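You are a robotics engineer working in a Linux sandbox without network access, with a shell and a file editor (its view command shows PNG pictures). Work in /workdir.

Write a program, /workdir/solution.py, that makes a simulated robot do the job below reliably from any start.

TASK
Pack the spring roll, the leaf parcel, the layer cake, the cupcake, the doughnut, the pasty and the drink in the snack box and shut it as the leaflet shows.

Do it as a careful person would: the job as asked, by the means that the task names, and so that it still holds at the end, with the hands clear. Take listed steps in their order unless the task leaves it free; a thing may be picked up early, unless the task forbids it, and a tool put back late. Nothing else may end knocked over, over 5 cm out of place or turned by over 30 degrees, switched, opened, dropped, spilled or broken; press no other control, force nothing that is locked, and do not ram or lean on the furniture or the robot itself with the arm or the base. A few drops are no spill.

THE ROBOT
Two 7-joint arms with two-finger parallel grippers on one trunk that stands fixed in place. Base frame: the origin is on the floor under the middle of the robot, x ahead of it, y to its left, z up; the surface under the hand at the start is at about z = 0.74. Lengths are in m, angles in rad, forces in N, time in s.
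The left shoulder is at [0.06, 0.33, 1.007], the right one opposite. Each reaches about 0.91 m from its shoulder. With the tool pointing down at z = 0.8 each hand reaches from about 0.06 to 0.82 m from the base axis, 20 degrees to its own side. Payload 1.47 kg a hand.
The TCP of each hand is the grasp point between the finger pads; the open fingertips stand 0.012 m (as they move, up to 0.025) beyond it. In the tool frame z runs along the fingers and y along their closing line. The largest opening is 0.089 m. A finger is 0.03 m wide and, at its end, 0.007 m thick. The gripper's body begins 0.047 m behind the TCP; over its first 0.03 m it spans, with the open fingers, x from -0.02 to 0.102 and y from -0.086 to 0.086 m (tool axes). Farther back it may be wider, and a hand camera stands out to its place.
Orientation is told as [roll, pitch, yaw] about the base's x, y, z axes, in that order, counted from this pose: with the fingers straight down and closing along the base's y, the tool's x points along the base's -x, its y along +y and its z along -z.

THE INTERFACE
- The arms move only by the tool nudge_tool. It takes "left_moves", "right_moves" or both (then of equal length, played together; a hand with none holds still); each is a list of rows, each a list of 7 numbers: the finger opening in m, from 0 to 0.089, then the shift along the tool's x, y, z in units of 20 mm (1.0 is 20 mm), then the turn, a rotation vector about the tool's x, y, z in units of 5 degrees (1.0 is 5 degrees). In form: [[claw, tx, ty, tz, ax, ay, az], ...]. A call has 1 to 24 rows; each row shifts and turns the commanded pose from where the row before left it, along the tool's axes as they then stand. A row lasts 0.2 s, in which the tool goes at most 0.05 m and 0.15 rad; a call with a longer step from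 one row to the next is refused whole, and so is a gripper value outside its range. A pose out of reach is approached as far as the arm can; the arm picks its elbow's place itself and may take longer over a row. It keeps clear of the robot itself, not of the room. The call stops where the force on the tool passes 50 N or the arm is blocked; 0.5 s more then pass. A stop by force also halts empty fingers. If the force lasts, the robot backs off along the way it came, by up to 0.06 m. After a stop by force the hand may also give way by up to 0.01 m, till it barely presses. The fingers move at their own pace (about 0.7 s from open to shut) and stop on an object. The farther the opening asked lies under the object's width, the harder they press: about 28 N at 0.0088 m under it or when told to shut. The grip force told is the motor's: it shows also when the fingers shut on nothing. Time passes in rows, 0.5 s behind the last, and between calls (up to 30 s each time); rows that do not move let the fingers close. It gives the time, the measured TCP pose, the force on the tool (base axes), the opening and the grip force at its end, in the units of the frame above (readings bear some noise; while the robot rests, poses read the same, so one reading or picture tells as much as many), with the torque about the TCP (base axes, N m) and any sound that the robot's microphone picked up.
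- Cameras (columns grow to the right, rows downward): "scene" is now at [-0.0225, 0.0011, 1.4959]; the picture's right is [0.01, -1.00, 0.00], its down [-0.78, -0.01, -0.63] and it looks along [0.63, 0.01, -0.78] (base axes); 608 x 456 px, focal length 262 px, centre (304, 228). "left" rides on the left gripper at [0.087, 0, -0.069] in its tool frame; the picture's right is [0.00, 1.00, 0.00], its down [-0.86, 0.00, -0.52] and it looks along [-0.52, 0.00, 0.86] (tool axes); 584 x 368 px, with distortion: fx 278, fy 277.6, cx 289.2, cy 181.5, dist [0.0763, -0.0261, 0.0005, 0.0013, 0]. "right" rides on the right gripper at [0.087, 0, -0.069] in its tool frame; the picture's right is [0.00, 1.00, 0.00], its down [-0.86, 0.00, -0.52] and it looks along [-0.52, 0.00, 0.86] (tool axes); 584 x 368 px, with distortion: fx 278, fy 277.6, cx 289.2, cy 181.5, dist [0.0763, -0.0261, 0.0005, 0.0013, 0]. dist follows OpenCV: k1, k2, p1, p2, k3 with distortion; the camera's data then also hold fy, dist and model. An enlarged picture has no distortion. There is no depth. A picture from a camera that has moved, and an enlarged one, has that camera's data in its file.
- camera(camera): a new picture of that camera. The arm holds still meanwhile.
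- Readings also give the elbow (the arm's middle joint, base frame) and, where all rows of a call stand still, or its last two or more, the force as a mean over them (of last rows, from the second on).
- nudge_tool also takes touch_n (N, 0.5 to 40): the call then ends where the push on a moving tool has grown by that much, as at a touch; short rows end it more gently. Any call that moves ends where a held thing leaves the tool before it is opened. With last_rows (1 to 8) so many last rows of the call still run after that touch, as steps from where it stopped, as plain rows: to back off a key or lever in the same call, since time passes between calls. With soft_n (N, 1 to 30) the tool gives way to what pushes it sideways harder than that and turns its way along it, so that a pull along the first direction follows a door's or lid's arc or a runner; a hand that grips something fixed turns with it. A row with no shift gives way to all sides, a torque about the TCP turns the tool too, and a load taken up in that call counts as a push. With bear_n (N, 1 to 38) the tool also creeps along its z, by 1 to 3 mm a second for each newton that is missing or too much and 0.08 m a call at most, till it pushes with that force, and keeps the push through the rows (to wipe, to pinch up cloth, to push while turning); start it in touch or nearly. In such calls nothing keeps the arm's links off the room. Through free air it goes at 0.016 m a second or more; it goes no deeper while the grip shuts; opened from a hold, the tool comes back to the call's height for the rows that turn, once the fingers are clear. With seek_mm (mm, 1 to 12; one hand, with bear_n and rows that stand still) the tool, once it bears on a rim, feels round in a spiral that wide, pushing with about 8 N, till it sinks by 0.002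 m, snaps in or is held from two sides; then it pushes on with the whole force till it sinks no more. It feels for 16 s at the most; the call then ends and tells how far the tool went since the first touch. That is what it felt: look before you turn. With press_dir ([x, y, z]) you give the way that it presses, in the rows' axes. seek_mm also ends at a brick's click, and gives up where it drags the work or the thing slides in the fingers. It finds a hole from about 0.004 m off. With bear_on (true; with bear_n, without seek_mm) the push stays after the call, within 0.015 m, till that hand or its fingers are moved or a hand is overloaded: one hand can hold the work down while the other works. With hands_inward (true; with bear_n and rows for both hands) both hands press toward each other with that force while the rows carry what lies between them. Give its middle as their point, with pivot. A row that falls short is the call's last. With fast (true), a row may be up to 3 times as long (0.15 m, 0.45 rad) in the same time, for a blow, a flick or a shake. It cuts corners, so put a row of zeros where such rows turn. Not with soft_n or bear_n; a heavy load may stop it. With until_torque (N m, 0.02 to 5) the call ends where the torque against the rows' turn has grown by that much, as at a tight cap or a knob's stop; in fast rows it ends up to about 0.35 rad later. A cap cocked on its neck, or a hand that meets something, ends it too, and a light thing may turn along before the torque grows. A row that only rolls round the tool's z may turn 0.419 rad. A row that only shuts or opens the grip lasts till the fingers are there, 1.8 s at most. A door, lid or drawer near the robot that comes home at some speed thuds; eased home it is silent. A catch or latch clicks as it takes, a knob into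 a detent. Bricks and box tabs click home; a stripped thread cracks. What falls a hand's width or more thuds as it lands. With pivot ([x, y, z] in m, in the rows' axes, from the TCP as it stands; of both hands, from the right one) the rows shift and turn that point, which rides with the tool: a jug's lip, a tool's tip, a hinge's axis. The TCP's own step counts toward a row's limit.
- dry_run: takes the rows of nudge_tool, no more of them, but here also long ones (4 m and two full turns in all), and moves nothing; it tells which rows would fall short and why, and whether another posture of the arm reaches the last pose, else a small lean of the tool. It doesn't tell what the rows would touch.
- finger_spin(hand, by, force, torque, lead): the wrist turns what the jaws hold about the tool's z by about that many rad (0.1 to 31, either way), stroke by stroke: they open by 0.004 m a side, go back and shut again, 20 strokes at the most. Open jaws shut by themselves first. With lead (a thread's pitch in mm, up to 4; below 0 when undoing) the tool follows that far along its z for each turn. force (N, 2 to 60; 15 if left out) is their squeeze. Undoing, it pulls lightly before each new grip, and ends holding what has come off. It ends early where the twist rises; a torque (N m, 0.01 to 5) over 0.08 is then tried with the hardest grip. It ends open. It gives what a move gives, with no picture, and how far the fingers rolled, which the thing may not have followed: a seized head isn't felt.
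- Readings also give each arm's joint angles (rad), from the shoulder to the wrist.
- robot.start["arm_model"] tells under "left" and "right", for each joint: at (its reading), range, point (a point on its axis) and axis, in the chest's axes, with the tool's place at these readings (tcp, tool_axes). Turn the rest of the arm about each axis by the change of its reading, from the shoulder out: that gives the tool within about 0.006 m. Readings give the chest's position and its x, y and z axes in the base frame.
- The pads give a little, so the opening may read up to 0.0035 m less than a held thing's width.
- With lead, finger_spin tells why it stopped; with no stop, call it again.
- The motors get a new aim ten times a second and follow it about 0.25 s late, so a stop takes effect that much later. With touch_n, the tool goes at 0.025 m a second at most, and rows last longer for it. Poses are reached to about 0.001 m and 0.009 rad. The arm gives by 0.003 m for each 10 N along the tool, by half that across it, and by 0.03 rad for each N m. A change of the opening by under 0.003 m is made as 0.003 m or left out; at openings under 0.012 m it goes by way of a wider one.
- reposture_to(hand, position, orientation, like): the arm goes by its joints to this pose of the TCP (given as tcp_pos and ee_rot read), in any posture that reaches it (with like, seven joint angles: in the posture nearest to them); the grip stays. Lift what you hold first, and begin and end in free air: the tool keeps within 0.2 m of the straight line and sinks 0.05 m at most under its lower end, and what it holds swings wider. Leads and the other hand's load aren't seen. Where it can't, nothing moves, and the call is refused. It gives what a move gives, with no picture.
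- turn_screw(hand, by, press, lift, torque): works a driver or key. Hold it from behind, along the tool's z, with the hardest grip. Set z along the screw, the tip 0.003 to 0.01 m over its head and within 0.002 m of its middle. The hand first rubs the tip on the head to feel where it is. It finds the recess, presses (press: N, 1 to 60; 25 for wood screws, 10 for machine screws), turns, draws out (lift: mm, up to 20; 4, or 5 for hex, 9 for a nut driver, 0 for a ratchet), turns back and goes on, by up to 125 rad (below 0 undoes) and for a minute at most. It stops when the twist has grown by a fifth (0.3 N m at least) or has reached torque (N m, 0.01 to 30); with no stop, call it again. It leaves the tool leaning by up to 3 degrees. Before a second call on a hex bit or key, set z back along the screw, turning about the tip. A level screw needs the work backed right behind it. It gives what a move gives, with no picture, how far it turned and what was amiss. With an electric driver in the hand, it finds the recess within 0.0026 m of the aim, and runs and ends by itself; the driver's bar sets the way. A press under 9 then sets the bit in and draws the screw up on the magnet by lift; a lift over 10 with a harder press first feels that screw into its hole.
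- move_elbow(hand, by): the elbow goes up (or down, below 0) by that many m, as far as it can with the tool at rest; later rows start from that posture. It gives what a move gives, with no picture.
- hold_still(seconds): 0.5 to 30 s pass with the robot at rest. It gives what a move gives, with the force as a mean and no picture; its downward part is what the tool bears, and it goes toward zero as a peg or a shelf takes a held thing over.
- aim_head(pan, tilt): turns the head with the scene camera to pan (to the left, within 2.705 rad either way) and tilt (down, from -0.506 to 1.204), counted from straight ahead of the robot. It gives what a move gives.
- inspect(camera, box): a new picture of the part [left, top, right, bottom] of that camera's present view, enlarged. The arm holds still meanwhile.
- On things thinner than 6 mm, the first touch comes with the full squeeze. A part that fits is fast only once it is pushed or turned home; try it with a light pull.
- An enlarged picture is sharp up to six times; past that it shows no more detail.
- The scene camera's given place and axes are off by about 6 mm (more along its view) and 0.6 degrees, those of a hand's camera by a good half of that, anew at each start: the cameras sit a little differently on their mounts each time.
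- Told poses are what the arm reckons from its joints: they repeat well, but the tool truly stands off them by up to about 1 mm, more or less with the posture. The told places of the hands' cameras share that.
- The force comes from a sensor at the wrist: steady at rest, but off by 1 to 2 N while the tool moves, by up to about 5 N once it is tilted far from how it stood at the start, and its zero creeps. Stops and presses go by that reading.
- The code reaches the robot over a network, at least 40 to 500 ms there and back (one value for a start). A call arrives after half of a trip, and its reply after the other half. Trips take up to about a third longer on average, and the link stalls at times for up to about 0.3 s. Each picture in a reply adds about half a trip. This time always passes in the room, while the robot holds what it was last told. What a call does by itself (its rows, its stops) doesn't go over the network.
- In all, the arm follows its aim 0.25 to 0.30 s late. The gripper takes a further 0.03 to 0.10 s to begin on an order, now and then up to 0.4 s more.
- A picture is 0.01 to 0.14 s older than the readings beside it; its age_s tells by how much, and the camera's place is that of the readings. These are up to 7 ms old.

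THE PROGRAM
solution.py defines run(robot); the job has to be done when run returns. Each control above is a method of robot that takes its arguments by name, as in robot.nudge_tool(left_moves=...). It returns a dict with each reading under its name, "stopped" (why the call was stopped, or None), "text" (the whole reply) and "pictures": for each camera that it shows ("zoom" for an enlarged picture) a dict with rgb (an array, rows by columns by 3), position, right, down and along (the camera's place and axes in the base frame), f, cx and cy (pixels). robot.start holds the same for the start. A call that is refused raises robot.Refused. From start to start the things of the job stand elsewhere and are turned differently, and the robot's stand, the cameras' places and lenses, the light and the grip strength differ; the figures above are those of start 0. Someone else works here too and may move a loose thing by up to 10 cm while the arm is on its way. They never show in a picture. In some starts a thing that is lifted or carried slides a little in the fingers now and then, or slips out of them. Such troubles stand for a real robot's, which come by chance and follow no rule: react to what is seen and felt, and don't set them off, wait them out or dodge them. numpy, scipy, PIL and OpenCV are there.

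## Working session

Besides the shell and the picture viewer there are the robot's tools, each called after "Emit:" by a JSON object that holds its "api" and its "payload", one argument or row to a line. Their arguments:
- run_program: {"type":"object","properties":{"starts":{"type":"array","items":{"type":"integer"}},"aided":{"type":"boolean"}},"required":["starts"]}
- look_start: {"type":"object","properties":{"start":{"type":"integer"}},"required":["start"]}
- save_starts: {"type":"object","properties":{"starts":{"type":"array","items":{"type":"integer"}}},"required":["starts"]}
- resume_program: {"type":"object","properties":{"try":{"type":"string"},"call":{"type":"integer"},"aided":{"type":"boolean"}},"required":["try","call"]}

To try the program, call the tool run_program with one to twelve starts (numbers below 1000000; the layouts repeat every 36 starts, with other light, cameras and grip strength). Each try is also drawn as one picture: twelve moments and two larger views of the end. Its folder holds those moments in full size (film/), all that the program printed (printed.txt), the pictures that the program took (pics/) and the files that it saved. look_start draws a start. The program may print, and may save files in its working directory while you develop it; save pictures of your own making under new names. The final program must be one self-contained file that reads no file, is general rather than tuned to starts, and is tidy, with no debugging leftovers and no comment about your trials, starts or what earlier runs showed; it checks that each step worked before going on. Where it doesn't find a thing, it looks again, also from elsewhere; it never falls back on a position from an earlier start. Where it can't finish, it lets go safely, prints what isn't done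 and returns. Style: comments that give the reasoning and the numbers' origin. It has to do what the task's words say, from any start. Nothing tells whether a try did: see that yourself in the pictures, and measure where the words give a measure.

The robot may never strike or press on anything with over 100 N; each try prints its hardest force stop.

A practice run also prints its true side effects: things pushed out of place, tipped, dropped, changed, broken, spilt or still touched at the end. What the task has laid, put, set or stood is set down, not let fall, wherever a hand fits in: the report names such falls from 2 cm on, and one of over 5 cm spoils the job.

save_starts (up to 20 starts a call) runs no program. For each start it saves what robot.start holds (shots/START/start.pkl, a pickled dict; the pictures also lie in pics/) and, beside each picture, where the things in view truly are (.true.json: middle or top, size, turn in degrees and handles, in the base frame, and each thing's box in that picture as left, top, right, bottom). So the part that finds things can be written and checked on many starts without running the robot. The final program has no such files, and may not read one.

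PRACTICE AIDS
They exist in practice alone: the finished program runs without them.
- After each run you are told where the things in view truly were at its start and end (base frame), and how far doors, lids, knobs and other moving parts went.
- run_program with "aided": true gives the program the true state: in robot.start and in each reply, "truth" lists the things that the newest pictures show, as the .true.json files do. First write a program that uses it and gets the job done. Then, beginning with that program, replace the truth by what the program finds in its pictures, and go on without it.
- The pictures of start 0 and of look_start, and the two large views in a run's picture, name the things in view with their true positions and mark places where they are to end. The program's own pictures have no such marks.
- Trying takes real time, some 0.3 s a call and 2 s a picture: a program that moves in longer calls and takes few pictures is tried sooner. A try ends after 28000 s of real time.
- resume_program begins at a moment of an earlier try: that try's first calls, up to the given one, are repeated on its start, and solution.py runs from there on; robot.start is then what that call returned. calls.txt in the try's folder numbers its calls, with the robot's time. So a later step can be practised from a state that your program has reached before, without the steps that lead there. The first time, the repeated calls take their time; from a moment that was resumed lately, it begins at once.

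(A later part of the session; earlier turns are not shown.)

```bash
cd /workdir/dev; cat p2_see.py p3_things.py p4_plan.py
```

```text
# ---------------------------------------------------------------- pictures

class View:
    """A picture with its lens bend taken out, and the pose of its camera (x right, y down, z along)."""

    def __init__(self, picture, mount=np.eye(4)):
        self.rgb = np.ascontiguousarray(picture["rgb"])
        f = picture["f"]
        self.K = np.array([[f, 0, picture["cx"] - .5], [0, picture.get("fy", f), picture["cy"] - .5], [0, 0, 1]])
        self.frame = np.ones(self.rgb.shape[:2], np.float32)  # 1 where there is picture
        if picture.get("dist") is not None:
            self.rgb, self.frame = (cv2.undistort(image, self.K, np.array(picture["dist"])) for image in (self.rgb, self.frame))
        self.frame = cv2.erode(self.frame, np.ones((5, 5)), borderValue=0)
        self.told = shift(*picture["position"])
        self.told[:3, :3] = np.transpose([picture["right"], picture["down"], picture["along"]])
        self.pose = self.told @ mount
        self.slopes = {}

    def project(self, points):
        """Columns and rows of these points; those behind the camera land far outside."""
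        X = (points - self.pose[:3, 3]) @ self.pose[:3, :3]
        return (X @ self.K.T)[..., :2] / np.maximum(X[..., 2:], 1e-3)

    def on_level(self, pixels, z):
        rays = np.c_[pixels, np.ones(len(pixels))] @ (self.pose[:3, :3] @ inverse(self.K)).T
        return self.pose[:3, 3] + rays * (z - self.pose[2, 3]) / np.minimum(rays[:, 2:], -1e-3)

    def sample(self, image, points):
        """The values of a float image at a grid of points; 0 outside."""
        return cv2.remap(image, self.project(points).astype(np.float32), None, cv2.INTER_LINEAR)

    def shows(self, points, slabs, grow=0.0, short=0.0):
        """Whether a grid of points lies in the picture, with no slab in the line of sight up to short before them."""
        clear = self.sample(self.frame, points) > .99
        rays = points - self.pose[:3, 3]
        end = 1 - short / np.linalg.norm(rays, axis=-1)
        for pose, half, _ in slabs:
            origin, ray = (self.pose[:3, 3] - pose[:3, 3]) @ pose[:3, :3], rays @ pose[:3, :3] + 1e-12
            middle, reach = -origin / ray, (half + grow) / np.abs(ray)
            clear &= np.maximum((middle - reach).max(-1), 0) > np.minimum((middle + reach).min(-1), end)
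        return clear

    def edge_strength(self, pixels, normals, blur):
        """0 to 1: how sharply the brightness changes across the given lines, blur pixels round them."""
        if blur not in self.slopes:
            grey = cv2.GaussianBlur(np.log(self.rgb.mean(2, dtype=np.float32) + 12), (0, 0), .8)
            gx, gy = np.gradient(grey)[::-1]
            size = gx * gx + gy * gy + .02 ** 2  # 2 % a pixel is about the grain: weaker slopes fade out
            tensor = np.dstack([gx * gx - gy * gy, 2 * gx * gy]) / size[..., None]  # by the doubled angle
            self.slopes[blur] = cv2.GaussianBlur(tensor * np.minimum(size, .15 ** 2)[..., None] ** .25 / .15 ** .5, (0, 0), blur)
        T = cv2.remap(self.slopes[blur], pixels.astype(np.float32), None, cv2.INTER_LINEAR)
        nx, ny = normals[..., 0], normals[..., 1]
        return (T[..., 0] * (nx * nx - ny * ny) + T[..., 1] * 2 * nx * ny) / (nx * nx + ny * ny + 1e-12)


def outline(*lines, spacing=.008):
    """Short pieces (N, 2, 3) along these chains of corners."""
    pieces = []
    for line in map(np.array, lines):
        for a, b in zip(line, line[1:]):
            points = np.linspace(a, b, max(2, round(np.linalg.norm(b - a) / spacing) + 1))
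            pieces += list(zip(points, points[1:]))
    return np.array(pieces)


def edge_score(view, pieces, poses, size):
    """Mean edge strength along the pieces for each of the poses; size (m) is how far off an edge still counts."""
    points = apply(poses, pieces.reshape(-1, 3))
    ends = view.project(points).reshape(len(poses), -1, 2, 2)
    scale = view.K[0, 0] / np.linalg.norm(points[len(poses) // 2].mean(0) - view.pose[:3, 3])
    along = ends[:, :, 1] - ends[:, :, 0]
    return view.edge_strength(ends.mean(2), along[..., ::-1] * [1, -1], max(.7, 2 ** round(np.log2(size * scale)))).mean(1)


def nudged(pose, steps):
    """The pose moved by each (shift, rotation vector) of steps, in its own axes."""
    T = np.tile(np.eye(4), (len(steps), 1, 1))
    T[:, :3, :3], T[:, :3, 3] = Rotation.from_rotvec(steps[:, 3:]).as_matrix(), steps[:, :3]
    return pose @ T


def fit_edges(view, pieces, pose, reach, step, finest=.0004, stay=0.0):
    """The pose at which the pieces lie best on the picture's edges, within reach (three shifts, three turns)
    of the given one: a grid search, then finer ones round its best places. Gives the pose and its score.
    stay (score a square metre) keeps it from drifting along edges that leave a direction open."""
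    unit = np.r_[np.ones(3), np.ones(3) / np.abs(pieces[..., :2]).max()]
    free = np.array(reach) > 0

    def grid(counts, size):
        return np.stack(np.meshgrid(*[np.arange(-n, n + 1) for n in counts]), -1).reshape(-1, 6) * size * unit

    def worth(poses, size):
        return edge_score(view, pieces, poses, size / 2) - stay * np.square(poses[:, :3, 3] - pose[:3, 3]).sum(1)

    poses = nudged(pose, grid(np.round(reach / unit / step), step))
    scores = np.concatenate([worth(part, step) for part in np.array_split(poses, len(poses) // 2000 + 1)])
    results = []
    for _ in range(4):
        best, size = poses[scores.argmax()], step
        scores[np.linalg.norm(poses[:, :3, 3] - best[:3, 3], axis=1) < 1.5 * step] = -1
        while size > finest:
            size /= 2
            near = nudged(best, grid(2 * free, size))
            score = worth(near, size)
            best = near[score.argmax()]
        results.append((best, score.max()))
    return max(results, key=lambda r: r[1])


# ---------------------------------------------------------------- the box and the leaflet
# Box axes: origin on the table under the floor's middle, x toward the lid's hinge, y to the left.
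# The sizes are those of the card, taken from close pictures.

RIM = .071      # the walls' height
BACK = .074     # from the middle to the front wall and to the back wall, which carries the hinge
LID = .145      # from the hinge to the tuck flap's crease
FLAP = .065
CREASE = .0975  # from the middle to a wing's crease; the side walls stand from 0.101 to 0.106
WING = [(.0085, 0), (.022, .005), (.0355, .017), (.047, .035), (.0625, .063), (.0625, .118), (0, .14)]  # out, along lid


def lid_frame(box, lid):
    """On the hinge, z along the lid; lid is 0 upright and 90 degrees shut."""
    return box @ shift(BACK, 0, RIM) @ turn(y=-lid)


def wing_frame(box, lid, fold, side):
    return lid_frame(box, lid) @ shift(y=side * CREASE) @ turn(z=side * fold)


def flap_frame(box, lid, fold):
    return lid_frame(box, lid) @ shift(z=LID) @ turn(y=-fold)


def both_sides(*lines):
    return [np.array(line) * [1, side, 1] for line in lines for side in (1, -1)]


SHARP_EDGES = outline(*both_sides(  # the tray's rim, corners and foot, and the wings' outline
    [(-.073, .014, RIM), (-.073, .105, RIM)], [(-BACK, .1055, RIM), (-BACK, .1055, 0), (-BACK, 0, 0)],
    [(-BACK, .1068, RIM), (BACK, .1068, RIM)], [(-BACK, .101, RIM), (BACK, .101, RIM)],
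    [(-BACK, .1055, 0), (BACK, .1055, 0)], [(BACK, CREASE + s, RIM + t) for s, t in WING]))
BOX_EDGES = np.concatenate([SHARP_EDGES, outline(*both_sides(  # with the shaded creases inside, and the flap
    [(-.05, .1, .002), (.073, .1, .002), (.073, 0, .002)], [(.073, .1, .002), (.073, .1, RIM)],
    [(BACK, y, RIM + LID + z) for y, z in ((.093, 0), (.093, .044), (.087, .059), (.072, FLAP), (0, FLAP))]))])
# What a shut box shows from the front: a dark seam along each side of the lid, and the front wall's edges and thumb
# notch. A wing that stays outside covers its seam, and a flap that stays outside covers the notch.
SHUT_SIGNS = [outline(*[[(-.07, side * y, RIM), (.07, side * y, RIM)] for y in (.0983, .1012)]) for side in (1, -1)] + [
    outline(*both_sides([(-BACK, .014, RIM), (-BACK, .1055, RIM), (-BACK, .1055, 0), (-BACK, 0, 0)])),
    outline([(-BACK, .0115 * np.cos(a), RIM - .0115 * np.sin(a)) for a in np.linspace(.3, np.pi - .3, 8)])]

LEAFLET = turn(y=30 * DEG)  # the board, 0.42 by 0.305, leans back; origin in the middle of its foot
LEAFLET_EDGES = outline(*[apply(LEAFLET, [(0, y, z) for y, z in line]) for line in (
    [(-.21, .004), (.21, .004), (.21, .304), (-.21, .304), (-.21, .004)],
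    [(-.085, .016), (-.184, .016), (-.184, .085), (-.085, .085), (-.085, .016)],
    *([(-.201, z), (.201, z)] for z in (.1005, .187)), *([(y, .013), (y, .274)] for y in (-.067, .067)),
    *([(y + .052, .066), (y + .017, .092), (y - .052, .067), (y - .052, .042), (y - .018, .017), (y + .052, .044),
       (y + .052, .066)] for y in (0, .135)))], spacing=.012)


# ---------------------------------------------------------------- the food
# Sizes are from close pictures. tips: how high the fingertips stay while they hold it. squeeze: how far under
# its width the fingers are sent; that gives 1 to 3 N (the first, third, fourth and fifth give 0.6 N a mm).
# spots: in box axes, where it is set down, then where it is pushed to. The gripper only fits over the
# middle of the box, so the first five are pushed out to the sides and the back; the last two fill the middle.

Food = namedtuple("Food", "length width height corner tips squeeze spots")
FOODS = {
    "spring roll": Food(.078, .032, .026, .008, .010, .0035, [(-.017, .018), (-.017, .073)]),
    "leaf parcel": Food(.070, .030, .025, .008, .010, .0009, [(.006, -.02), (.035, -.02), (.035, -.073)]),
    "layer cake": Food(.056, .030, .024, .002, .009, .0015, [(-.035, -.02), (-.035, -.073)]),
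    "cupcake": Food(.048, .048, .038, .024, .009, .005, [(0, -.013), (.046, -.028)]),
    "doughnut": Food(.054, .054, .021, .027, .003, .0045, [(-.003, .009), (.043, .027)]),
    "pasty": Food(.072, .032, .021, .016, .006, .0014, [(-.026, .022)]),
    "drink": Food(.055, .055, .040, .0275, .027, .003, [(-.027, -.026)]),
}
FLOOR = .002  # the top of the box's floor


# ---------------------------------------------------------------- keeping clear

class Stuck(Exception):
    """The job can't go on; the message says why."""


def slab(pose, low, high, corner=0.0):
    """A block between two corners in the axes of pose; its upright edges may be rounded."""
    return pose @ shift(*np.add(low, high) / 2), np.subtract(high, low) / 2, corner


def clearance(slabs, centres, radii):
    """The least distance between the balls (the last axis of centres) and the slabs."""
    least = np.inf
    for pose, half, corner in slabs:
        out = np.abs((centres - pose[:3, 3]) @ pose[:3, :3]) - half
        flat = np.hypot(np.maximum(out[..., 0] + corner, 0), np.maximum(out[..., 1] + corner, 0)) - corner
        least = np.minimum(least, (np.hypot(np.maximum(flat, 0), np.maximum(out[..., 2], 0)) - radii).min(-1))
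    return least


def food_balls(food, pose):
    """Balls that fill a food lying at pose."""
    r, end = max(food.width, food.height) / 2, (food.length - food.width) / 2
    return np.c_[apply(pose, [(x, 0, food.height / 2) for x in (-end, 0, end)]), [r] * 3]


class Scene:
    """Where things were last seen."""

    def __init__(self, box):
        self.bench = self.box = box
        self.leaflet = None
        self.foods = {}
        self.folds = 0.0, 0.0, 0.0  # of the lid, its wings and its flap

    def room(self):
        """The table, the wall at its right end and the other job's things on its left, each with a margin."""
        slabs = [slab(shift(z=TABLE), (-2, -2, -1), (2, 2, -.004)),
                 slab(self.bench, (-2, -1, -1), (2, -.55, 2)),
                 slab(self.bench, (-.4, .4, 0), (.5, 1.5, .09)), slab(self.bench, (.18, .46, 0), (.5, 1.5, .38))]
        if self.leaflet is None:  # until it has been measured, keep off the whole corner that it stands in
            return slabs + [slab(self.bench, (.11, -.6, 0), (.5, -.03, .29))]
        return slabs + [slab(self.leaflet @ LEAFLET, (-.005, -.215, 0), (.02, .215, .313))]

    def tray(self):
        return [slab(self.box, (x - .001, -.106, 0), (x + .001, .106, RIM)) for x in (-BACK, BACK)] \
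            + [slab(self.box, (-BACK, y - .003, 0), (BACK, y + .003, RIM)) for y in (-.103, .103)]

    def lid(self):
        lid, wings, flap = self.folds
        return [slab(lid_frame(self.box, lid), (-.002, -.1, 0), (.002, .1, LID)),
                slab(flap_frame(self.box, lid, flap), (-.002, -.093, 0), (.002, .093, FLAP))] \
            + [slab(wing_frame(self.box, lid, wings, side) @ shift(y=side * .031), (-.002, -.031, .01), (.002, .031, .14))
               for side in (1, -1)]

    def food_slabs(self, without=None):
        foods = [(FOODS[name], pose) for name, pose in self.foods.items() if name != without]
        return [slab(pose, (-f.length / 2, -f.width / 2, 0), (f.length / 2, f.width / 2, f.height), f.corner)
                for f, pose in foods]

    def slabs(self, without=None):
        return self.room() + self.tray() + self.lid() + self.food_slabs(without)

    def in_box(self, name):
        """The food's pose in box axes if it lies in the box, else None."""
        pose = inverse(self.box) @ self.foods.get(name, shift(9))
        return pose if abs(pose[0, 3]) < BACK and abs(pose[1, 3]) < .1 else None

    def move_box(self, box):
        """What is in the box goes with it."""
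        self.foods = {name: pose if self.in_box(name) is None else box @ self.in_box(name)
                      for name, pose in self.foods.items()}
        self.box = box

    def with_box(self, box):
        """The scene as it would be with the box at another place."""
        other = copy(self)
        other.move_box(box)
        return other


LEVERS = np.array([.5, .5, .3, .4, .2, .2, .1])  # about how far the hand goes for a radian of each joint


class Planner:
    """Finds postures and ways between them that touch nothing."""

    def __init__(self, rig):
        self.rig = rig

    def postures(self, hand, ways, balls, slabs, least=.001):
        """ways: (N, K) tool poses, each row to be passed on straight lines; balls: the hand and its load, which
        have to stay the distance least off the slabs.
        Gives for each way the best first posture and its cost, which is infinite where there is none."""
        arm = self.rig.arm[hand]
        best, costs = np.zeros((len(ways), 7)), np.full(len(ways), np.inf)
        spare = clearance(slabs, apply(ways, balls[:, :3]), balls[:, 3]).min(1)
        free = np.flatnonzero(spare > least)
        for swivel in (-.7, -.35, 0, .35, .7) if len(free) else ():
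            first, good = arm.solve(ways[free, 0], swivel)
            q, strain = first, np.zeros(len(free))
            for k in range(ways.shape[1]):
                last, (q, there) = q, arm.follow(q, ways[free, k])
                centres, radii = arm.shape(q, balls[:0])
                good &= there & arm.sound(q) & (clearance(slabs, centres, radii) > .015)
                # Fast joints mean a singular wrist; an elbow that swings inward nears the head and the other arm.
                strain = np.maximum(strain, np.abs(q - last).max(-1) + 5 * np.maximum(.24 - arm.side * centres[:, 3, 1], 0))
            cost = np.where(good, strain + .3 * abs(swivel) + .01 / (spare[free] - least + .002), np.inf)
            better = cost < costs[free]
            best[free[better]], costs[free[better]] = first[better], cost[better]
        return best, costs

    def open_to(self, hand, way, balls, slabs, least):
        """Whether the arm can pass these tool poses from where it is without a touch."""
        arm, q = self.rig.arm[hand], self.rig.joints(hand)
        for pose in way:
            q, there = arm.follow(q, pose)
            if not there or np.minimum(q - arm.low, arm.high - q).min() < .01 or clearance(slabs, *arm.shape(q, balls)) < least:
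                return False
        return True

    def spare(self, hand, q, balls, slabs):
        """The clearance of postures q from the slabs and from the other arm."""
        other = HANDS[hand == "left"]
        centres, radii = self.rig.arm[hand].shape(q, balls)
        theirs, sizes = self.rig.arm[other].shape(self.rig.joints(other), hand_balls(self.rig.gap[other]))
        apart = np.linalg.norm(centres[..., None, radii > .0075, :] - theirs[sizes > .0075, None], axis=-1) \
            - radii[radii > .0075] - sizes[sizes > .0075, None]
        return np.minimum(clearance(slabs, centres, radii), apart.min((-1, -2)) - .02)

    def routes(self, hand, q, balls, slabs, margin):
        """Lists of postures that lead to q with the joints moving evenly from one to the next. A swing is less
        exact than rows, so its clearance has to grow from that of the two ends up to margin, over 0.4 m."""
        arm, start = self.rig.arm[hand], self.rig.joints(hand)
        balls = np.r_[balls, [[.094, 0, -.084, .03]]]  # the camera's corners, which may sweep round
        ends = np.array([start, q])
        least = self.spare(hand, ends, balls, slabs) - .004

        def length(a, b):
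            return np.linalg.norm((b - a) * LEVERS, axis=-1)

        def extend(a, b):
            """The last clear posture on the way from a to b, and whether that is b."""
            way = np.linspace(a, b, 3 + int(np.abs(b - a).max() / .08))
            need = np.minimum((least + margin * length(way[:, None], ends) / .4).min(1), margin)
            clear = self.spare(hand, way, balls, slabs) > need
            return way[max(np.argmin(np.r_[clear, False]) - 1, 0)], clear.all()

        def shorten(route):
            if len(route) == 1:
                return []
            far = next(i for i in range(len(route) - 1, 0, -1) if i == 1 or extend(route[0], route[i])[1])
            return [route[far]] + shorten(route[far:])

        if extend(start, q)[1]:
            yield [q]
        # Else two trees grow from the ends, toward postures between them with the tool drawn up, back or aside.
        chance = np.random.default_rng(0)
        between = start + chance.choice([0, 0, .5, 1, 1], (900, 1)) * (q - start)
        poses = arm.tool(between)
        poses[:, :3, 3] += chance.uniform([-.35, -.35, 0], [.08, .35, .35], (900, 3)) * chance.choice([.15, .5, 1], (900, 1)) ** [1, 1, .2]
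        stops, there = arm.follow(between, poses, 8)
        trees = [[[start]], [[q]]]
        for stop in stops[there & arm.sound(stops)]:
            branches = []
            for tree in trees:
                branch = tree[length(np.array([branch[-1] for branch in tree]), stop).argmin()]
                stop, met = extend(branch[-1], stop)
                branches.append(branch + [stop])
                tree.append(branches[-1])
            if met:
                route = branches[0] + branches[1][-2::-1]
                yield shorten(route if route[0] is start else route[::-1])
            trees.reverse()

    def travel(self, hand, q, goal, balls, slabs):
        """Takes the hand to posture q (tool pose goal); the robot may refuse a way, then the next is tried."""
        for margin in (.04, .04, .025, .025):
            before = self.rig.joints(hand)
            found = self.routes(hand, q, balls, slabs, margin)
            routes = list(islice(found, 1))
            if routes and len(routes[0]) > 1:
                routes += islice(found, 6)
                routes.sort(key=lambda route: (np.linalg.norm(np.diff([before] + route, axis=0) * LEVERS, axis=1) + .1).sum())
            for route in chain(routes, islice(found, 6)):
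                if all(self.rig.swing(hand, stop) for stop in route[:-1]) and self.rig.swing(hand, q, goal):
                    return True
                if np.abs(self.rig.joints(hand) - before).max() > .01:
                    break
        return False
```

```bash
cd /workdir/dev; cat p5a_food.py p5_eyes.py dbg.py dbg2.py
```

```text
# ---------------------------------------------------------------- finding the food
# A tint is (log red / green, log blue / green), counted from the table's own, which takes the camera's colour cast
# out. From light to shade each surface moves along a line of tints; these were read off close pictures.
# profile: of the part that has the colour, (height, how far it lies inside the food's outline) in mm.

Look = namedtuple("Look", "tints profile")
PLAIN = (-.03, .08), (.13, -.27)  # the table and the card
LOOKS = {  # the surest colours first
    "leaf parcel": Look(((-.35, -.45), (-.62, -.92)), ((2, 3), (7, 1.5), (17, 1), (21, 2.5), (24, 7))),
    "drink": Look(((-.3, .35), (-.9, .6)), ((40, 4),)),
    "layer cake": Look(((.7, .13), (1.25, .2)), ((23, 1),)),
    "spring roll": Look(((.29, -.58), (.45, -.8)), ((2, 4), (11, 1), (21, 3), (24, 9))),
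    "pasty": Look(((.13, -.48), (.26, -.85)), ((7, 2), (14, 8), (21, 12))),
    "cupcake": Look(((.2, .18), (.42, .22)), ((22, 1), (32, 3), (39, 11))),
    "doughnut": Look(((.14, .02), (.5, -.3)), ((11, 1.5), (15, 2), (19, 5.5))),
}
GRID = np.stack(np.meshgrid(*[np.arange(-64, 65) * .001] * 2), -1)  # the patch that a food is measured on

Sighting = namedtuple("Sighting", "pose match share")  # how well outline and colour agree; how much of it is in view


def tints(view):
    logs = np.log(cv2.GaussianBlur(view.rgb.astype(np.float32), (0, 0), 1) + 2)
    return logs[..., ::2] - logs[..., 1:2]


def colour_masks(view, table):
    """For each food, the pixels whose tint is nearest to its line, without specks, thin fringes and holes."""
    tint, distances = tints(view) - np.float32(table), []
    for a, b in np.float32([look.tints for look in LOOKS.values()] + [PLAIN]):
        along = np.clip((tint - a) @ (b - a) / ((b - a) @ (b - a)), 0, 1)
        distances.append(cv2.magnitude(*cv2.split(tint - a - along[..., None] * (b - a))))
    nearest, masks = np.argmin(distances, 0), {}
    # Glare pales the cake's top to the cupcake's pink. Yet at a like brightness it has only half the blue to its red.
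    cake, cupcake = (list(LOOKS).index(name) for name in ("layer cake", "cupcake"))
    _, pink = cv2.connectedComponents(cv2.morphologyEx(np.uint8(nearest == cupcake), cv2.MORPH_OPEN, np.ones((3, 3))))
    border = tint[..., 0] * (.18 + view.rgb[..., 0] / 800)
    nearest[(pink > 0) & (np.bincount(pink.ravel(), (tint[..., 1] - border).ravel()) < 0)[pink]] = cake
    for number, name in enumerate(LOOKS):
        mask = cv2.morphologyEx(np.uint8(nearest == number), cv2.MORPH_OPEN, np.ones((3, 3)))
        masks[name] = np.zeros(mask.shape, np.float32)
        for blob in cv2.findContours(mask, cv2.RETR_EXTERNAL, cv2.CHAIN_APPROX_SIMPLE)[0]:
            cv2.fillConvexPoly(masks[name], cv2.convexHull(blob), 1)
    return masks


def outside(name, points, slopes, place):
    """How far each line of sight passes outside the food that lies at place (x, y, heading). A line is given by
    its point on the table and its sideways travel for a metre of height."""
    food, (heights, insets) = FOODS[name], np.transpose(LOOKS[name].profile) / 1000
    cos, sin = np.cos(place[2]), np.sin(place[2])
    out = np.abs((points + heights[:, None, None] * slopes - place[:2]) @ [[cos, -sin], [sin, cos]]) \
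        - (food.length / 2 - food.corner, food.width / 2 - food.corner)
    distance = np.hypot(*np.maximum(out, 0).T) + np.minimum(out.max(-1), 0).T - food.corner
    return (distance + insets).min(1)


def colour_level(name):
    return np.mean(LOOKS[name].profile, 0)[0] / 1000


def fit_food(view, masks, name, guess, slabs, headings=(0,)):
    """Lays the food's outline on the rim of its colour, near the pose guess. Where the rim runs along something
    that may hide the food, it isn't used; what the rest leaves open stays as guessed. headings: the turns
    from the guess to begin at; with none, the guess is only judged."""
    level = colour_level(name)
    patch = apply(guess, np.dstack([GRID, np.full(GRID.shape[:2], level)]))
    clear = view.shows(patch, slabs, grow=.002)
    colour = (view.sample(masks[name], patch) > .5) & clear
    count, blobs, stats, _ = cv2.connectedComponentsWithStats(np.uint8(colour))
    if count < 2:
        return Sighting(guess, 0, 0)
    colour = blobs == 1 + stats[1:, cv2.CC_STAT_AREA].argmax()
    clear &= colour | (view.sample(sum(masks.values()) - masks[name], patch) < .1)
    rim = colour & (cv2.erode(np.uint8(colour), None) == 0) & (cv2.erode(np.uint8(clear), np.ones((5, 5)), borderValue=0) > 0)
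    eye = (inverse(guess) @ view.pose)[:3, 3]
    slopes = (eye[:2] - GRID) / (eye[2] - level)
    points = GRID - level * slopes

    def errors(place, start):
        return np.r_[outside(name, points[rim], slopes[rim], place), (place - start) * [.2, .2, .005]] / .001

    starts = [np.r_[GRID[colour].mean(0) * (len(headings) > 1), angle] for angle in headings]
    fits = [least_squares(errors, start, args=[start], loss="soft_l1", x_scale=[1, 1, 30], xtol=1e-3, max_nfev=20)
            for start in starts]
    place = min(fits, key=lambda fit: fit.cost).x if fits else np.zeros(3)
    shape = outside(name, points.reshape(-1, 2), slopes.reshape(-1, 2), place).reshape(colour.shape) < 0
    return Sighting(guess @ shift(*place[:2]) @ turn(z=place[2]),
                    (shape & colour).sum() / ((shape & clear) | colour).sum(), (shape & clear).sum() / max(shape.sum(), 1))


def finger_slabs(tool, gap):
    """The pads, and the links that stand out behind them."""
    return [slab(tool @ turn(z=angle), (-.016, gap / 2 + .002, -.09), (.016, gap / 2 + wide, tip_depth(gap) - back))
            for angle in (0, np.pi) for wide, back in ((.008, 0), (.018, .016), (.04, .05))]


FINGER_EDGES = outline(*both_sides(  # the open fingertips as the hand's camera sees them, in tool axes
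    [(.016, .0514, -.001), (.016, .0514, .0105), (.016, .0464, .0105)], [(.013, .0444, .0105), (-.012, .0444, .0105)],
    [(-.014, .0444, .008), (-.014, .0444, -.025)]), spacing=.0015)


def camera_mount(picture):
    """How a hand's camera sits off its told pose, from where it sees its own open fingers."""
    view = View(picture)
    edges = apply(inverse(CAMERA), FINGER_EDGES.reshape(-1, 3)).reshape(-1, 2, 3)
    return inverse(fit_edges(view, edges, view.told, [.012, .012, .012, 0, 0, .001], .002, .0001)[0]) @ view.told


def fit_box(view, guess, slabs):
    """The open box's pose within a centimetre of the guess, and its score; None if too little of it is in view."""
    there = Scene(guess)
    pieces = SHARP_EDGES[view.shows(apply(guess, SHARP_EDGES.mean(1))[None], there.tray() + there.lid() + slabs, short=.015)[0]]
    if len(pieces) >= 50:  # fewer, and they may all run one way
        return fit_edges(view, pieces, guess, [.009, .009, 0, 0, 0, .05], .003, stay=.6 / len(pieces) / .004 ** 2)


class Eyes:
    """Takes the pictures, and keeps the scene up to date with them."""

    def __init__(self, rig):
        self.rig, pictures = rig, rig.now["pictures"]
        self.mount = {"scene": np.eye(4), **{hand: camera_mount(pictures[hand]) for hand in HANDS}}
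        self.scene = Scene(self.first_sight(View(pictures["scene"])))
        top = apply(self.scene.bench, np.dstack([*np.mgrid[-.34:.3:.005, -.5:.38:.005], np.zeros((128, 176))]))
        views = {camera: View(pictures[camera], mount) for camera, mount in self.mount.items()}
        self.table = {camera: np.median(view.sample(tints(view), top)[view.shows(top, [])], 0) for camera, view in views.items()}
        for camera, view in views.items():
            self.read(camera, view)

    def view(self, camera):
        return View(self.rig.call("camera", camera=camera)["pictures"][camera], self.mount[camera])

    def first_sight(self, view):
        """Seeks the box all over the table in front; if it doesn't show, the hands rise and part."""
        for spread in (.3, .4, None):
            box, score = fit_edges(view, BOX_EDGES, shift(.56, 0, TABLE), [.2, .26, 0, 0, 0, .15], .012)
            if score > .32:  # the box gives about 0.5, anything else 0.2
                return box
            if spread is None:
                raise Stuck("the box can't be found")
            for hand in HANDS:
                self.rig.glide(hand, shift(*self.rig.aim[hand][:2, 3], 1.1) @ DOWN)
                self.rig.glide(hand, shift(.35, SIDE[hand] * spread, 1.1) @ DOWN)
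            view = self.view("scene")

    def robot_slabs(self, camera):
        """The parts of the robot that may stand in this camera's view."""
        slabs = []
        for hand in HANDS:
            tool, gap = self.rig.pose(hand), self.rig.gap[hand]
            slabs += finger_slabs(tool, gap)
            if hand != camera:
                centres, radii = self.rig.arm[hand].shape(self.rig.joints(hand), hand_balls(gap)[-6:])
                slabs += [slab(shift(*c), [-r] * 3, [r] * 3, r) for c, r in zip(centres, radii * 1.1)]
        return slabs

    @staticmethod
    def differs(view, old, new):
        """Whether a new sighting says more than the old: a camera errs by up to 3 % of its distance."""
        return apart(old, new) >= .04 * (apart(view.pose, new) - .25)

    def find_box(self, view, hiding):
        """Tells whether the picture agrees with where the box is now taken to be."""
        scene, hiding = self.scene, hiding + self.scene.food_slabs()
        here = fit_box(view, scene.box, hiding)
        if here is None:
            return True
        away = fit_box(view, fit_edges(view, BOX_EDGES, scene.box, [.12, .12, 0, 0, 0, .15], .012, .003)[0], hiding)
        box, score = away if away and away[1] > here[1] + .08 else here
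        if score > .42 and self.differs(view, scene.box, box):
            scene.move_box(box)
        return score > .35

    def find_leaflet(self, camera):
        view = self.view(camera)
        pose, score = fit_edges(view, LEAFLET_EDGES, self.scene.bench @ shift(.19, -.33), [.09, .11, 0, 0, 0, .22], .012)
        print('leaflet', (inverse(self.scene.bench) @ pose)[:2, 3].round(3), round(heading(pose) / DEG, 1), round(score, 2))  #D
        if score > .2:
            self.scene.leaflet = pose
        self.read(camera, view)

    def resting(self, x, y):
        """A pose on the table, or on the box's floor."""
        u, v = (inverse(self.scene.box) @ [x, y, 0, 1])[:2]
        return shift(x, y, TABLE + FLOOR * (abs(u) < BACK and abs(v) < .1))

    def patches(self, view, mask, name):
        """Poses under the three largest patches of the food's colour that could be it, by their size and place."""
        food, (_, _, stats, centres) = FOODS[name], cv2.connectedComponentsWithStats(np.uint8(mask))
        points = view.on_level(centres, TABLE + colour_level(name))
        size = stats[:, cv2.CC_STAT_AREA] * np.square(points - view.pose[:3, 3]).sum(1) / view.K[0, 0] ** 2
        u, v, _ = apply(inverse(self.scene.bench), points).T
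        likely = (size > .15 * food.length * food.width) & (u > -.36) & (u < .45) & (v > -.56) & (v < .4)
        return [self.resting(*points[i, :2]) for i in np.argsort(-size) if i > 0 and likely[i]][:3]

    def read(self, camera, view, held=None):
        """Books what the picture shows; gives the names of the foods in it. The one in the hand is left out."""
        scene, hiding = self.scene, self.robot_slabs(camera)
        if not any(scene.folds) and not self.find_box(view, hiding) and camera != "scene":
            self.find_box(self.view("scene"), self.robot_slabs("scene"))
        hiding += scene.room()[2:] + scene.tray() + scene.lid()
        masks, seen, clear_sights = colour_masks(view, self.table[camera]), set(), []
        for name in (name for name in LOOKS if name != held):
            food, old, slabs = FOODS[name], scene.foods.get(name), hiding + scene.food_slabs(name)
            sights = [] if old is None else [fit_food(view, masks, name, old, slabs)]
            if sights and sights[0].match > .6 and sights[0].share > .25 and apart(old, sights[0].pose) < .01:
                seen.add(name)
            else:
                turns = np.array([0, 45, -45, 90]) * DEG if food.length > food.width else [0]
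                sights = [fit_food(view, masks, name, guess @ turn(z=0 if old is None else heading(old)), slabs, turns)
                          for guess in self.patches(view, masks[name], name)
                          if old is None or apart(old, guess) < .14]  # no one moves it by more than 0.1
            for sight in sights: self.log(name, 'old' if name in seen else 'new', sight, view)  #D
            # A food matches its outline by 0.8 or more unless it is far off; glow and shadow by 0.65 at most.
            clear_sights += [(name, sight) for sight in sights if sight.match > .72 and sight.share > .6]
        booked = {}
        for name, sight in sorted(clear_sights, key=lambda item: -item[1].match):
            if name not in booked and all(apart(sight.pose, pose) > .022 for pose in booked.values()):
                booked[name] = sight.pose
                if name not in scene.foods or self.differs(view, scene.foods[name], sight.pose):
                    scene.foods[name] = sight.pose
        return seen | set(booked)

    def look(self, camera):
        return self.read(camera, self.view(camera))

    def sag(self, hand, name, pose):
        """How far the food has slid down in the fingers; None if it has left them. pose: the tool's, in its axes."""
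        view, held, drops = self.view(hand), self.rig.aim[hand] @ inverse(pose), np.arange(16) * .002
        masks, fingers = colour_masks(view, self.table[hand]), finger_slabs(self.rig.aim[hand], self.rig.gap[hand])
        matches = [fit_food(view, masks, name, shift(z=-drop) @ held, fingers, ()).match for drop in drops]
        self.matches = matches  #D
        # Where the picture leaves it open, the lesser slide counts; where it shows nothing, the fingers' force.
        drop = drops[np.argmax(matches - 2 * drops)] if max(matches) > .5 else None
        if drop is None and self.rig.grips(hand):
            drop = 0.0
        if drop is None or drop > .016 and not self.rig.grips(hand):
            del self.scene.foods[name]
            self.read(hand, view)
            return None
        self.scene.foods[name] = shift(z=-drop) @ held
        self.read(hand, view, name)
        return drop

    def sees_shut(self, hand):
        view = self.view(hand)
        self.scene.move_box(fit_edges(view, np.concatenate(SHUT_SIGNS), self.scene.box, [.04, .02, 0, 0, 0, .08], .004)[0])
        print('shut', *['%.2f' % edge_score(view, sign, self.scene.box[None], .001)[0] for sign in SHUT_SIGNS])  #D
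        return min(edge_score(view, sign, self.scene.box[None], .001)[0] for sign in SHUT_SIGNS) > .35

    def log(self, *a): pass  #D


import pickle
AM={'left': {'at': [1.38963, -0.52674, -0.99065, 2.23559, -0.45867, 1.25, -2.51851], 'range': [[-3.05433, 3.05433], [-2.02458, 2.05949], [-3.05433, 3.05433], [-0.05236, 3.15905], [-3.05433, 3.05433], [-1.65806, 3.10669], [-3.05433, 3.05433]], 'point': [[0.06, 0.33, 0.0], [0.06, 0.33, 0.0], [0.0335, 0.4749, 0.2533], [0.0811, 0.4583, 0.2678], [0.383, 0.2839, 0.2253], [0.383, 0.2839, 0.2253], [0.4446, 0.2396, 0.1282]], 'axis': [[0.0, 0.0, -1.0], [0.9836, 0.1802, 0.0], [0.0906, -0.4944, -0.8645], [0.4088, 0.81, -0.4204], [-0.7706, 0.5532, 0.3165], [0.5831, 0.8124, -0.0004], [0.0012, -0.0004, 1.0]], 'slides': [False, False, False, False, False, False, False], 'tcp': [0.4444, 0.2397, -0.0216], 'tool_axes': [[-1.0, -0.0006, 0.0012], [-0.0006, 1.0, 0.0004], [-0.0012, 0.0004, -1.0]]}, 'right': {'at': [1.49802, -0.4016, -0.89448, 2.03104, -0.31643, 1.37706, -2.43578], 'range': [[-3.05433, 3.05433], [-2.02458, 2.05949], [-3.05433, 3.05433], [-0.05236, 3.15905], [-3.05433, 3.05433], [-1.65806, 3.10669], [-3.05433, 3.05433]], 'point': [[0.06, -0.33, 0.0], [0.06, -0.33, 0.0], [0.0517, -0.4442, 0.2697], [0.0947, -0.4171, 0.2825], [0.3768, -0.2081, 0.29], [0.3768, -0.2081, 0.29], [0.4349, -0.1586, 0.1932]], 'axis': [[0.0, 0.0, 1.0], [-0.9974, 0.0727, 0.0], [-0.0284, -0.3899, 0.9204], [-0.5721, 0.7614, 0.3049], [0.747, 0.6372, -0.1895], [-0.6491, 0.7607, -0.0007], [0.0028, 0.0015, -1.0]], 'slides': [False, False, False, False, False, False, False], 'tcp': [0.4353, -0.1583, 0.0434], 'tool_axes': [[-1.0, -0.0005, -0.0028], [-0.0005, 1.0, 0.0015], [0.0028, 0.0015, -1.0]]}}
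TRUTH={}
_call=Rig.call
def _dbg_call(self,name,**a):
    try: r=_call(self,name,**a)
    except self.robot.Refused as e:
        print('   !! refused',name,str(e)[:200]); raise
    for t in r.get('truth') or []: TRUTH[t['name']]=t
    for l in r['text'].split('\n'):
        if any(k in l for k in('leant','stopped','sound','heard','short','reach')) and 'as much as was asked' not in l and 'left the tool' not in l: print('   !! t=%.0f'%r.get('t',-1),l[:l.find(';')][:110])
    return r
Rig.call=_dbg_call
_init=Rig.__init__
def _dbg_init(self,robot):
    if 'arm_model' not in robot.start: robot.start['arm_model']=AM
    for t in robot.start.get('truth') or []: TRUTH[t['name']]=t
    _init(self,robot)
Rig.__init__=_dbg_init
def angs(rig,tag,cams=('scene',)):
    if not TRUTH: return
    for k in list(TRUTH):
        if 'now' in TRUTH[k]: del TRUTH[k]
    for c in cams: rig.call('camera',camera=c)
    g=lambda n:TRUTH.get('snack box '+n,{}).get('now')
    b=TRUTH.get('snack box',{})
    f=TRUTH.get('snack box tuck flap')
    if f: tag+=' [lid %.1f]'%np.degrees(np.arccos(min(1,(f['pivot'][2]-.811)/.145)))
    print(tag,'lid',g('lid'),'flap',g('tuck flap'),'LW',g('left lid wing'),'RW',g('right lid wing'),'box',b.get('centre'),b.get('yaw'),b.get('tilt'),'F',rig.now['left_force'],rig.now['right_force'])

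def tell(self, name, tag):
    if name not in self.scene.foods: print('  ',tag,'not seen'); return
    P = inverse(self.scene.box) @ self.scene.foods[name]
    B = inverse(self.scene.bench) @ self.scene.box
    t=TRUTH.get(name); b=TRUTH.get('snack box'); x=''
    if t and b:
        TB=shift(*b['centre'][:2],TABLE)@turn(z=b['yaw']*DEG+np.pi/2); e=(inverse(TB)@np.r_[t['centre'],1])[:2]-P[:2,3]; eb=(TB-self.scene.box)[:2,3]
        if np.abs(e).max()>.004: x+=' true+%s'%(e*1000).round()
        if np.abs(eb).max()>.003: x+=' box+%s'%(eb*1000).round()
        if t['tilt']>3: x+=' TILT %s'%t['tilt']
    f=FOODS[name]
    k=int(np.argmin([np.linalg.norm(P[:2,3]-g) for g in f.spots])); e=(P[:2,3]-f.spots[k])*1000; a=wrap(heading(P),np.pi)/DEG*(f.length>f.width)
    print(' '+tag[0]+(' %d,%d/%d'%(*e,a) if np.abs(e).max()>4 or abs(a)>5 else '')+x,end='' if k<len(f.spots)-1 else ' t%d\n'%self.rig.now['t'])


def report(eyes):
    if not TRUTH: return
    sc=eyes.scene; b=TRUTH['snack box']
    print('survey t%d box'%eyes.rig.now['t'],((sc.box[:2,3]-b['centre'][:2])*1e3).round(),*['%s %s'%(n[:4],('%.0f'%(np.linalg.norm(sc.foods[n][:2,3]-TRUTH[n]['centre'][:2])*1e3) if n in TRUTH else '?') if n in sc.foods else 'MISS') for n in FOODS])


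LOG=[]
_view=Eyes.view
def _dbg_view(self,camera):
    import sys
    v=_view(self,camera); fs=[]; f=sys._getframe(1); L={}
    while f and len(fs)<3:
        if f.f_code.co_name not in('look',): fs.append(f.f_code.co_name); L={**{k:f.f_locals[k] for k in('name','stage','pose') if k in f.f_locals},**L}
        f=f.f_back
    sc=getattr(self,'scene',None); r=self.rig
    e=dict(tag=' '.join(fs[:2]+[str(L.get('name','')),str(L.get('stage',''))]),camera=camera,truth=dict(TRUTH),seen=[t['name'] for t in r.now.get('truth') or []],aim=dict(r.aim),gap=dict(r.gap),
           now={k:x for k,x in r.now.items() if k not in('pictures','truth','arm_model')},scene=sc and dict(box=sc.box,bench=sc.bench,leaflet=sc.leaflet,foods=dict(sc.foods),folds=sc.folds))
    if fs[0]=='sag': e['grip']=L['pose']
    LOG.append(e); pickle.dump(LOG,open('log.pkl','wb'))
    return v
Eyes.view=_dbg_view
```

```bash
cd /workdir/dev; sed -n 1,250p p6_pack.py
```

```text
# ---------------------------------------------------------------- the job

class Hands:
    """Moves that the packing and the shutting share."""

    def __init__(self, rig, eyes):
        self.rig, self.eyes, self.scene, self.plan = rig, eyes, eyes.scene, Planner(rig)

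    def go(self, hand, ways, balls, slabs, costs=0.0, load=np.zeros((0, 4)), work=(), least=.001):
        """Takes the hand to the first pose of the cheapest of the ways that it can follow; gives its number, or None.
        work: more slabs, which the ways themselves may touch."""
        postures, strain = self.plan.postures(hand, ways, balls, slabs, least)
        costs = costs + strain + .1 * np.abs(postures - self.rig.joints(hand)).max(1)
        moving = np.r_[hand_balls(self.rig.gap[hand]), load]
        for best in np.argsort(costs)[:3]:
            if np.isfinite(costs[best]) and self.plan.travel(hand, postures[best], ways[best, 0], moving, [*slabs, *work]):
                return best
        return None

    def face(self, hand, point, far, yaws=range(0, 360, 30)):
        """Aims the hand's camera at the point from about so far off, with the box not in between, if it can."""
        choices = np.array(list(product(yaws, (0, -20, 15), (1, .8, 1.2))))
        poses = np.array([shift(*point) @ turn(z=yaw * DEG) @ turn(y=pitch * DEG) @ DOWN
                          @ shift(*-CAMERA[:3, 3] - share * far * CAMERA[:3, 2]) for yaw, pitch, share in choices])
        sight = point + np.linspace(.1, 1, 60)[:, None] * ((poses @ CAMERA)[:, None, :3, 3] - point)
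        costs = np.where(clearance(self.scene.lid() + self.scene.tray(), sight, 0) > .008, 0, np.inf)
        costs += np.abs(choices[:, 1]) / 100 + np.abs(choices[:, 2] - 1)
        wide = hand_balls(self.rig.gap[hand]) + [0, 0, 0, .025]
        return self.go(hand, poses[:, None], wide, self.scene.slabs(), costs) is not None

    def make_way(self, hand):
        """Draws the other hand back to its own side, over the table's near edge."""
        other = HANDS[hand == "left"]
        x, y, _ = self.rig.pose(other)[:3, 3]
        if x < .36 and SIDE[other] * y > .31:
            return
        poses = np.array([shift(.33, SIDE[other] * y, 1.02) @ turn(z=yaw * DEG) @ DOWN
                          for y in (.36, .32) for yaw in range(0, 360, 45)])
        if self.go(other, poses[:, None], hand_balls(self.rig.gap[other]), self.scene.slabs()) is None:
            raise Stuck(f"the {other} arm finds no way back")

    def slide_box(self, place):
        """Pinches the top of a side wall (these are double, and stiff lengthwise) and slides the box to place."""
        rig, scene, gap = self.rig, self.scene, .035

        def way(hold):
            return [shift(z=.07) @ scene.box @ hold] + [blend(scene.box, place, s) @ hold for s in (0, .5, 1)]

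        holds = np.array([shift(-.025, side * .103, RIM - .02) @ turn(y=pitch * DEG) @ DOWN @ shift(z=-tip_depth(0))
                          for side in (1, -1) for pitch in (0, -10)])
        ways, balls, slabs = np.array([way(hold) for hold in holds]), hand_balls(gap), scene.room() + scene.food_slabs()
        across = {hand: .3 * (holds[:, 1, 3] * SIDE[hand] < 0) for hand in HANDS}
        hand = min(HANDS, key=lambda h: (self.plan.postures(h, ways, balls, slabs)[1] + across[h]).min())
        self.make_way(hand)
        rig.fingers(**{hand: gap})
        best = self.go(hand, ways, balls, slabs, across[hand], work=scene.tray() + scene.lid())
        if best is None:
            raise Stuck("no hand gets to the box's side")
        before = scene.box
        self.eyes.look(hand)
        if apart(before, scene.box) > .02:
            return
        over, at, _, there = way(holds[best])
        rig.glide(hand, over)
        if rig.glide(hand, at, .02):
            rig.fingers(**{hand: 0})
            if .003 < rig.now[hand + "_width"] < .012:  # the wall reads 0.007
                rig.glide(hand, there, .01)
                scene.move_box(rig.aim[hand] @ inverse(holds[best]))
            rig.fingers(**{hand: gap})
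        rig.glide(hand, shift(z=.07) @ rig.aim[hand])
        self.eyes.look(hand)


Grip = namedtuple("Grip", "pose yaw width skew gap cost")


def grips(food):
    """Ways to hold a food: the tool's pose in its axes, the width between the fingers, the angle by which they turn it
    as they close, their opening on the way down, and how ill the grip suits."""
    if food.length == food.width:
        choices = [(yaw, 0, 0, 0, food.width) for yaw in range(0, 360, 15)]
    else:  # across it: in its middle or a little short of that, with a sideways lean, or askew; else by its ends
        choices = [(yaw, *way, food.width) for yaw in (0, 180) for way in
                   [(0, 0, 0), (0, .009, 0)] + [(roll, 0, 0) for roll in (-10, 10, -18, 18)] + [(0, 0, skew) for skew in (-20, 20, -35, 35)]]
        choices += [(yaw, 0, 0, 0, food.length) for yaw in (90, 270)]
    for (yaw, roll, short, skew, width), pitch in product(choices, (0, -10, 10, -20, 20, -30, 30, -40, 40, -52, 52)):
        T = turn(z=yaw * DEG) @ shift(-short) @ turn(y=pitch * DEG) @ turn(x=roll * DEG) @ DOWN
        # The pads' middle line goes through the food's middle, and their lowest corner is at the height of tips.
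        tips = (.003 if roll else food.tips) + .016 * abs(np.sin(pitch * DEG)) + (width / 2 + .012) * abs(T[2, 1])
        pads = (tips + food.height) / 2
        T[:3, 3] += [0, 0, pads] + T[:3, 2] * ((tips - pads) / T[2, 2] - tip_depth(width))
        gap = min(width + .022 + .0005 * abs(skew), .089)  # the pads' corners take 0.7 mm a degree
        yield Grip(T, yaw * DEG, width, skew * DEG, gap, abs(pitch) / 50 + (abs(pitch) > 45) + (roll / 12) ** 2 + 20 * short
                   + abs(skew) / 15 + 2 * (width > food.width))


Option = namedtuple("Option", "cost hand grip straight")  # straight: it can go into the box as it is held
LOOSE = .008    # the fingers' opening beyond the food's width on letting go
BRUSH = -.004   # a pushing hand may brush the card, which gives
HOVER = .095    # how high over its place a food travels: the rim and a finger's width


def holding(grip):
    """The hand both as it holds and as it lets go."""
    return np.r_[hand_balls(grip.width), hand_balls(min(grip.width + LOOSE, .089))]


def pick_way(food, grip):
    tool = food @ turn(z=grip.skew) @ grip.pose
    return [tool @ shift(z=-.08), tool @ shift(z=-.035), tool, shift(z=.03) @ tool]


def put_way(tool):
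    return [shift(z=HOVER) @ tool, shift(z=HOVER / 2) @ tool, tool]


class Packer(Hands):
    seen = ()     # the foods in the last picture of the box
    least = .001  # the clearance that a pick needs

    # -- looking round

    def survey(self):
        """Measures the box and the leaflet from near by, and finds the foods."""
        scene = self.scene
        self.make_way("right")
        if self.face("right", apply(scene.box, [(.01, 0, RIM)])[0], .26, yaws=(0, 30, -30)):
            self.eyes.look("right")
        scene.bench = scene.box
        for far in (.45, .35):
            if scene.leaflet is None and self.face("right", apply(scene.bench, [(.17, -.27, .03)])[0], far, yaws=(0, 20, -20)):
                self.eyes.find_leaflet("right")
        if self.face("left", apply(scene.bench, [(.12, .18, 0)])[0], .4):
            self.eyes.look("left")
        self.search(*FOODS)

    def search(self, *names):
        """Looks from more and more places until these foods are found: behind the box, in it, and round it."""
        places = [self.scene.box @ shift(*place) for place in ((.2, .06), (.2, -.1), (-.01, 0))]
        places += [self.scene.bench @ shift(u, v) for u in (-.18, .05, .25) for v in (-.25, 0, .25)]
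        for place in [None] + places:
            if all(name in self.scene.foods for name in names):
                return
            if place is None:
                for hand in HANDS:
                    self.make_way(hand)
                self.eyes.look("scene")
                continue
            for hand in sorted(HANDS, key=lambda h: -SIDE[h] * place[1, 3]):
                self.make_way(hand)
                if self.face(hand, place[:3, 3] + [0, 0, .02], .3):
                    self.eyes.look(hand)
                    break

    def confirm(self, names, seen=()):
        """Looks into the box from the front and the sides until these foods have shown; those that don't are forgotten."""
        missing = set(names) - set(seen)
        for hand, yaws in (("right", (0, 30)), ("left", (-60, -90)), ("right", (60, 90))):
            if missing:
                print('   confirm', missing)  #D
                self.make_way(hand)
                if self.face(hand, apply(self.scene.box, [(-.01, 0, .06)])[0], .22, yaws):
                    missing -= self.eyes.look(hand)
        for name in missing:
            self.scene.foods.pop(name, None)

    # -- choosing

    @staticmethod
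    def spot(scene, name):
        """The free place nearest to the food's own where an upright hand can set it down in the box, and the room
        that it leaves all round, up to 3 mm."""
        food = FOODS[name]
        grip = next(grips(food))
        offsets = sorted(product(np.arange(-12, 13) * .003, repeat=2), key=np.linalg.norm)
        places = np.array([scene.box @ shift(*np.add(food.spots[0], offset), FLOOR) for offset in offsets])
        hand, load = holding(grip), food_balls(food, np.eye(4))
        room = np.minimum(clearance(scene.slabs(name), apply(places @ grip.pose, hand[:, :3]), hand[:, 3]),
                          clearance(scene.tray() + scene.food_slabs(name), apply(places, load[:, :3]), load[:, 3]))
        room = np.minimum(room, .003)
        return places[room.argmax()], room.max()

    def options(self, scene, name, among=None):
        """All ways to take the food, the best first."""
        slabs, (spot, room), found = scene.slabs(name), self.spot(scene, name), []
        among = among or list(product(HANDS, grips(FOODS[name])))
        for hand, gap in sorted({(hand, grip.gap) for hand, grip in among}):
            some = [grip for h, grip in among if (h, grip.gap) == (hand, gap)]
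            ways = np.array([pick_way(scene.foods[name], grip) for grip in some])
            picks = self.plan.postures(hand, ways, hand_balls(gap), slabs, self.least)
            some = [(q, cost + grip.cost, grip) for q, cost, grip in zip(*picks, some) if np.isfinite(cost)]
            if some:
                ways = np.array([put_way(spot @ turn(z=-grip.yaw) @ grip.pose) for *_, grip in some])
                for (q, cost, grip), end, put in zip(some, *self.plan.postures(hand, ways, holding(some[0][2]), slabs, room - .002)):
                    straight = np.isfinite(put) and grip.cost < .4
                    found.append(Option(cost + (.05 * np.abs(end - q).max() if straight else 1.3), hand, grip, straight))
        return sorted(found, key=lambda option: option.cost)

    def room_for(self, name, worst, least):
        """Where the lid keeps the hand off a food: a place for the box, at least so far off, that costs less than worst,
        the slabs that the box sweeps on its way, and the foods in that way."""
        scene = self.scene
        boxless = scene.with_box(shift(z=-1) @ scene.box)
        among = [(option.hand, option.grip) for option in self.options(boxless, name)[:40]]
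        loose = {other: food_balls(FOODS[other], pose) for other, pose in scene.foods.items() if scene.in_box(other) is None}
        places = []
        for du, dv in product(np.arange(0, -.21, -.04), np.arange(-.12, .13, .04)):
            place = scene.bench @ shift(du, dv)
            swept = [slab(blend(scene.box, place, s), (-BACK, -.106, 0), (BACK, .106, RIM)) for s in np.linspace(0, 1, 9)]
            blocking = [other for other, b in loose.items()
                        if clearance(swept[1:], b[:, :3], b[:, 3]) < min(.012, clearance(swept[:1], b[:, :3], b[:, 3]))]
            wing = apply(place, [(BACK, -.16, RIM + .06), (BACK, -.16, RIM + .12)])
            # Nearer than 0.39, or in front of a shoulder, the wrist can't stand as the packing needs it.
            if place[0, 3] > .39 and abs(place[1, 3]) < .19 and apart(place, scene.box) > least \
                    and name not in blocking and clearance(scene.room(), wing, 0) > .02:
                places.append((.7 + 4 * apart(place, scene.box) + 1.2 * len(blocking), place, swept, blocking))
        best = None
        for cost, place, swept, blocking in sorted(places, key=lambda p: p[0]):
            if among and cost + .7 < worst:
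                options = self.options(scene.with_box(place), name, among)
                if options and cost + options[0].cost < worst and all(self.options(scene, other) for other in blocking):
                    worst, best = cost + options[0].cost, (place, swept, blocking)
        return best

    # -- doing

    def reach(self, name, options):
        """Takes an open hand over the food by one of the best options; gives that, or None."""
        for option in options[:1] + options[2:9:3]:
            gap = option.grip.gap
            self.make_way(option.hand)
            self.rig.fingers(**{option.hand: gap})
            way = np.array([pick_way(self.scene.foods[name], option.grip)])
            if self.go(option.hand, way, hand_balls(gap), self.scene.slabs(name), work=self.scene.food_slabs(), least=self.least) is not None:
                return option
        return None

    def squeeze(self, hand, name, grip):
        """Closes in the least steps that the fingers take, as a fast closing dents, until they press on the food."""
        width = grip.width
        for opening in np.arange(width + .009, grip.gap - .012, .006)[::-1] if grip.skew else ():
            self.rig.fingers(**{hand: opening})
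        for more in (0, .0009, .0018, .003, .005, .007):
            gap = width - FOODS[name].squeeze - more
            for opening in np.arange(gap, width - more + .0032, .0032)[::-1]:
                self.rig.fingers(**{hand: opening})
            f0 = self.rig.now[hand + '_finger_force']  #D
```

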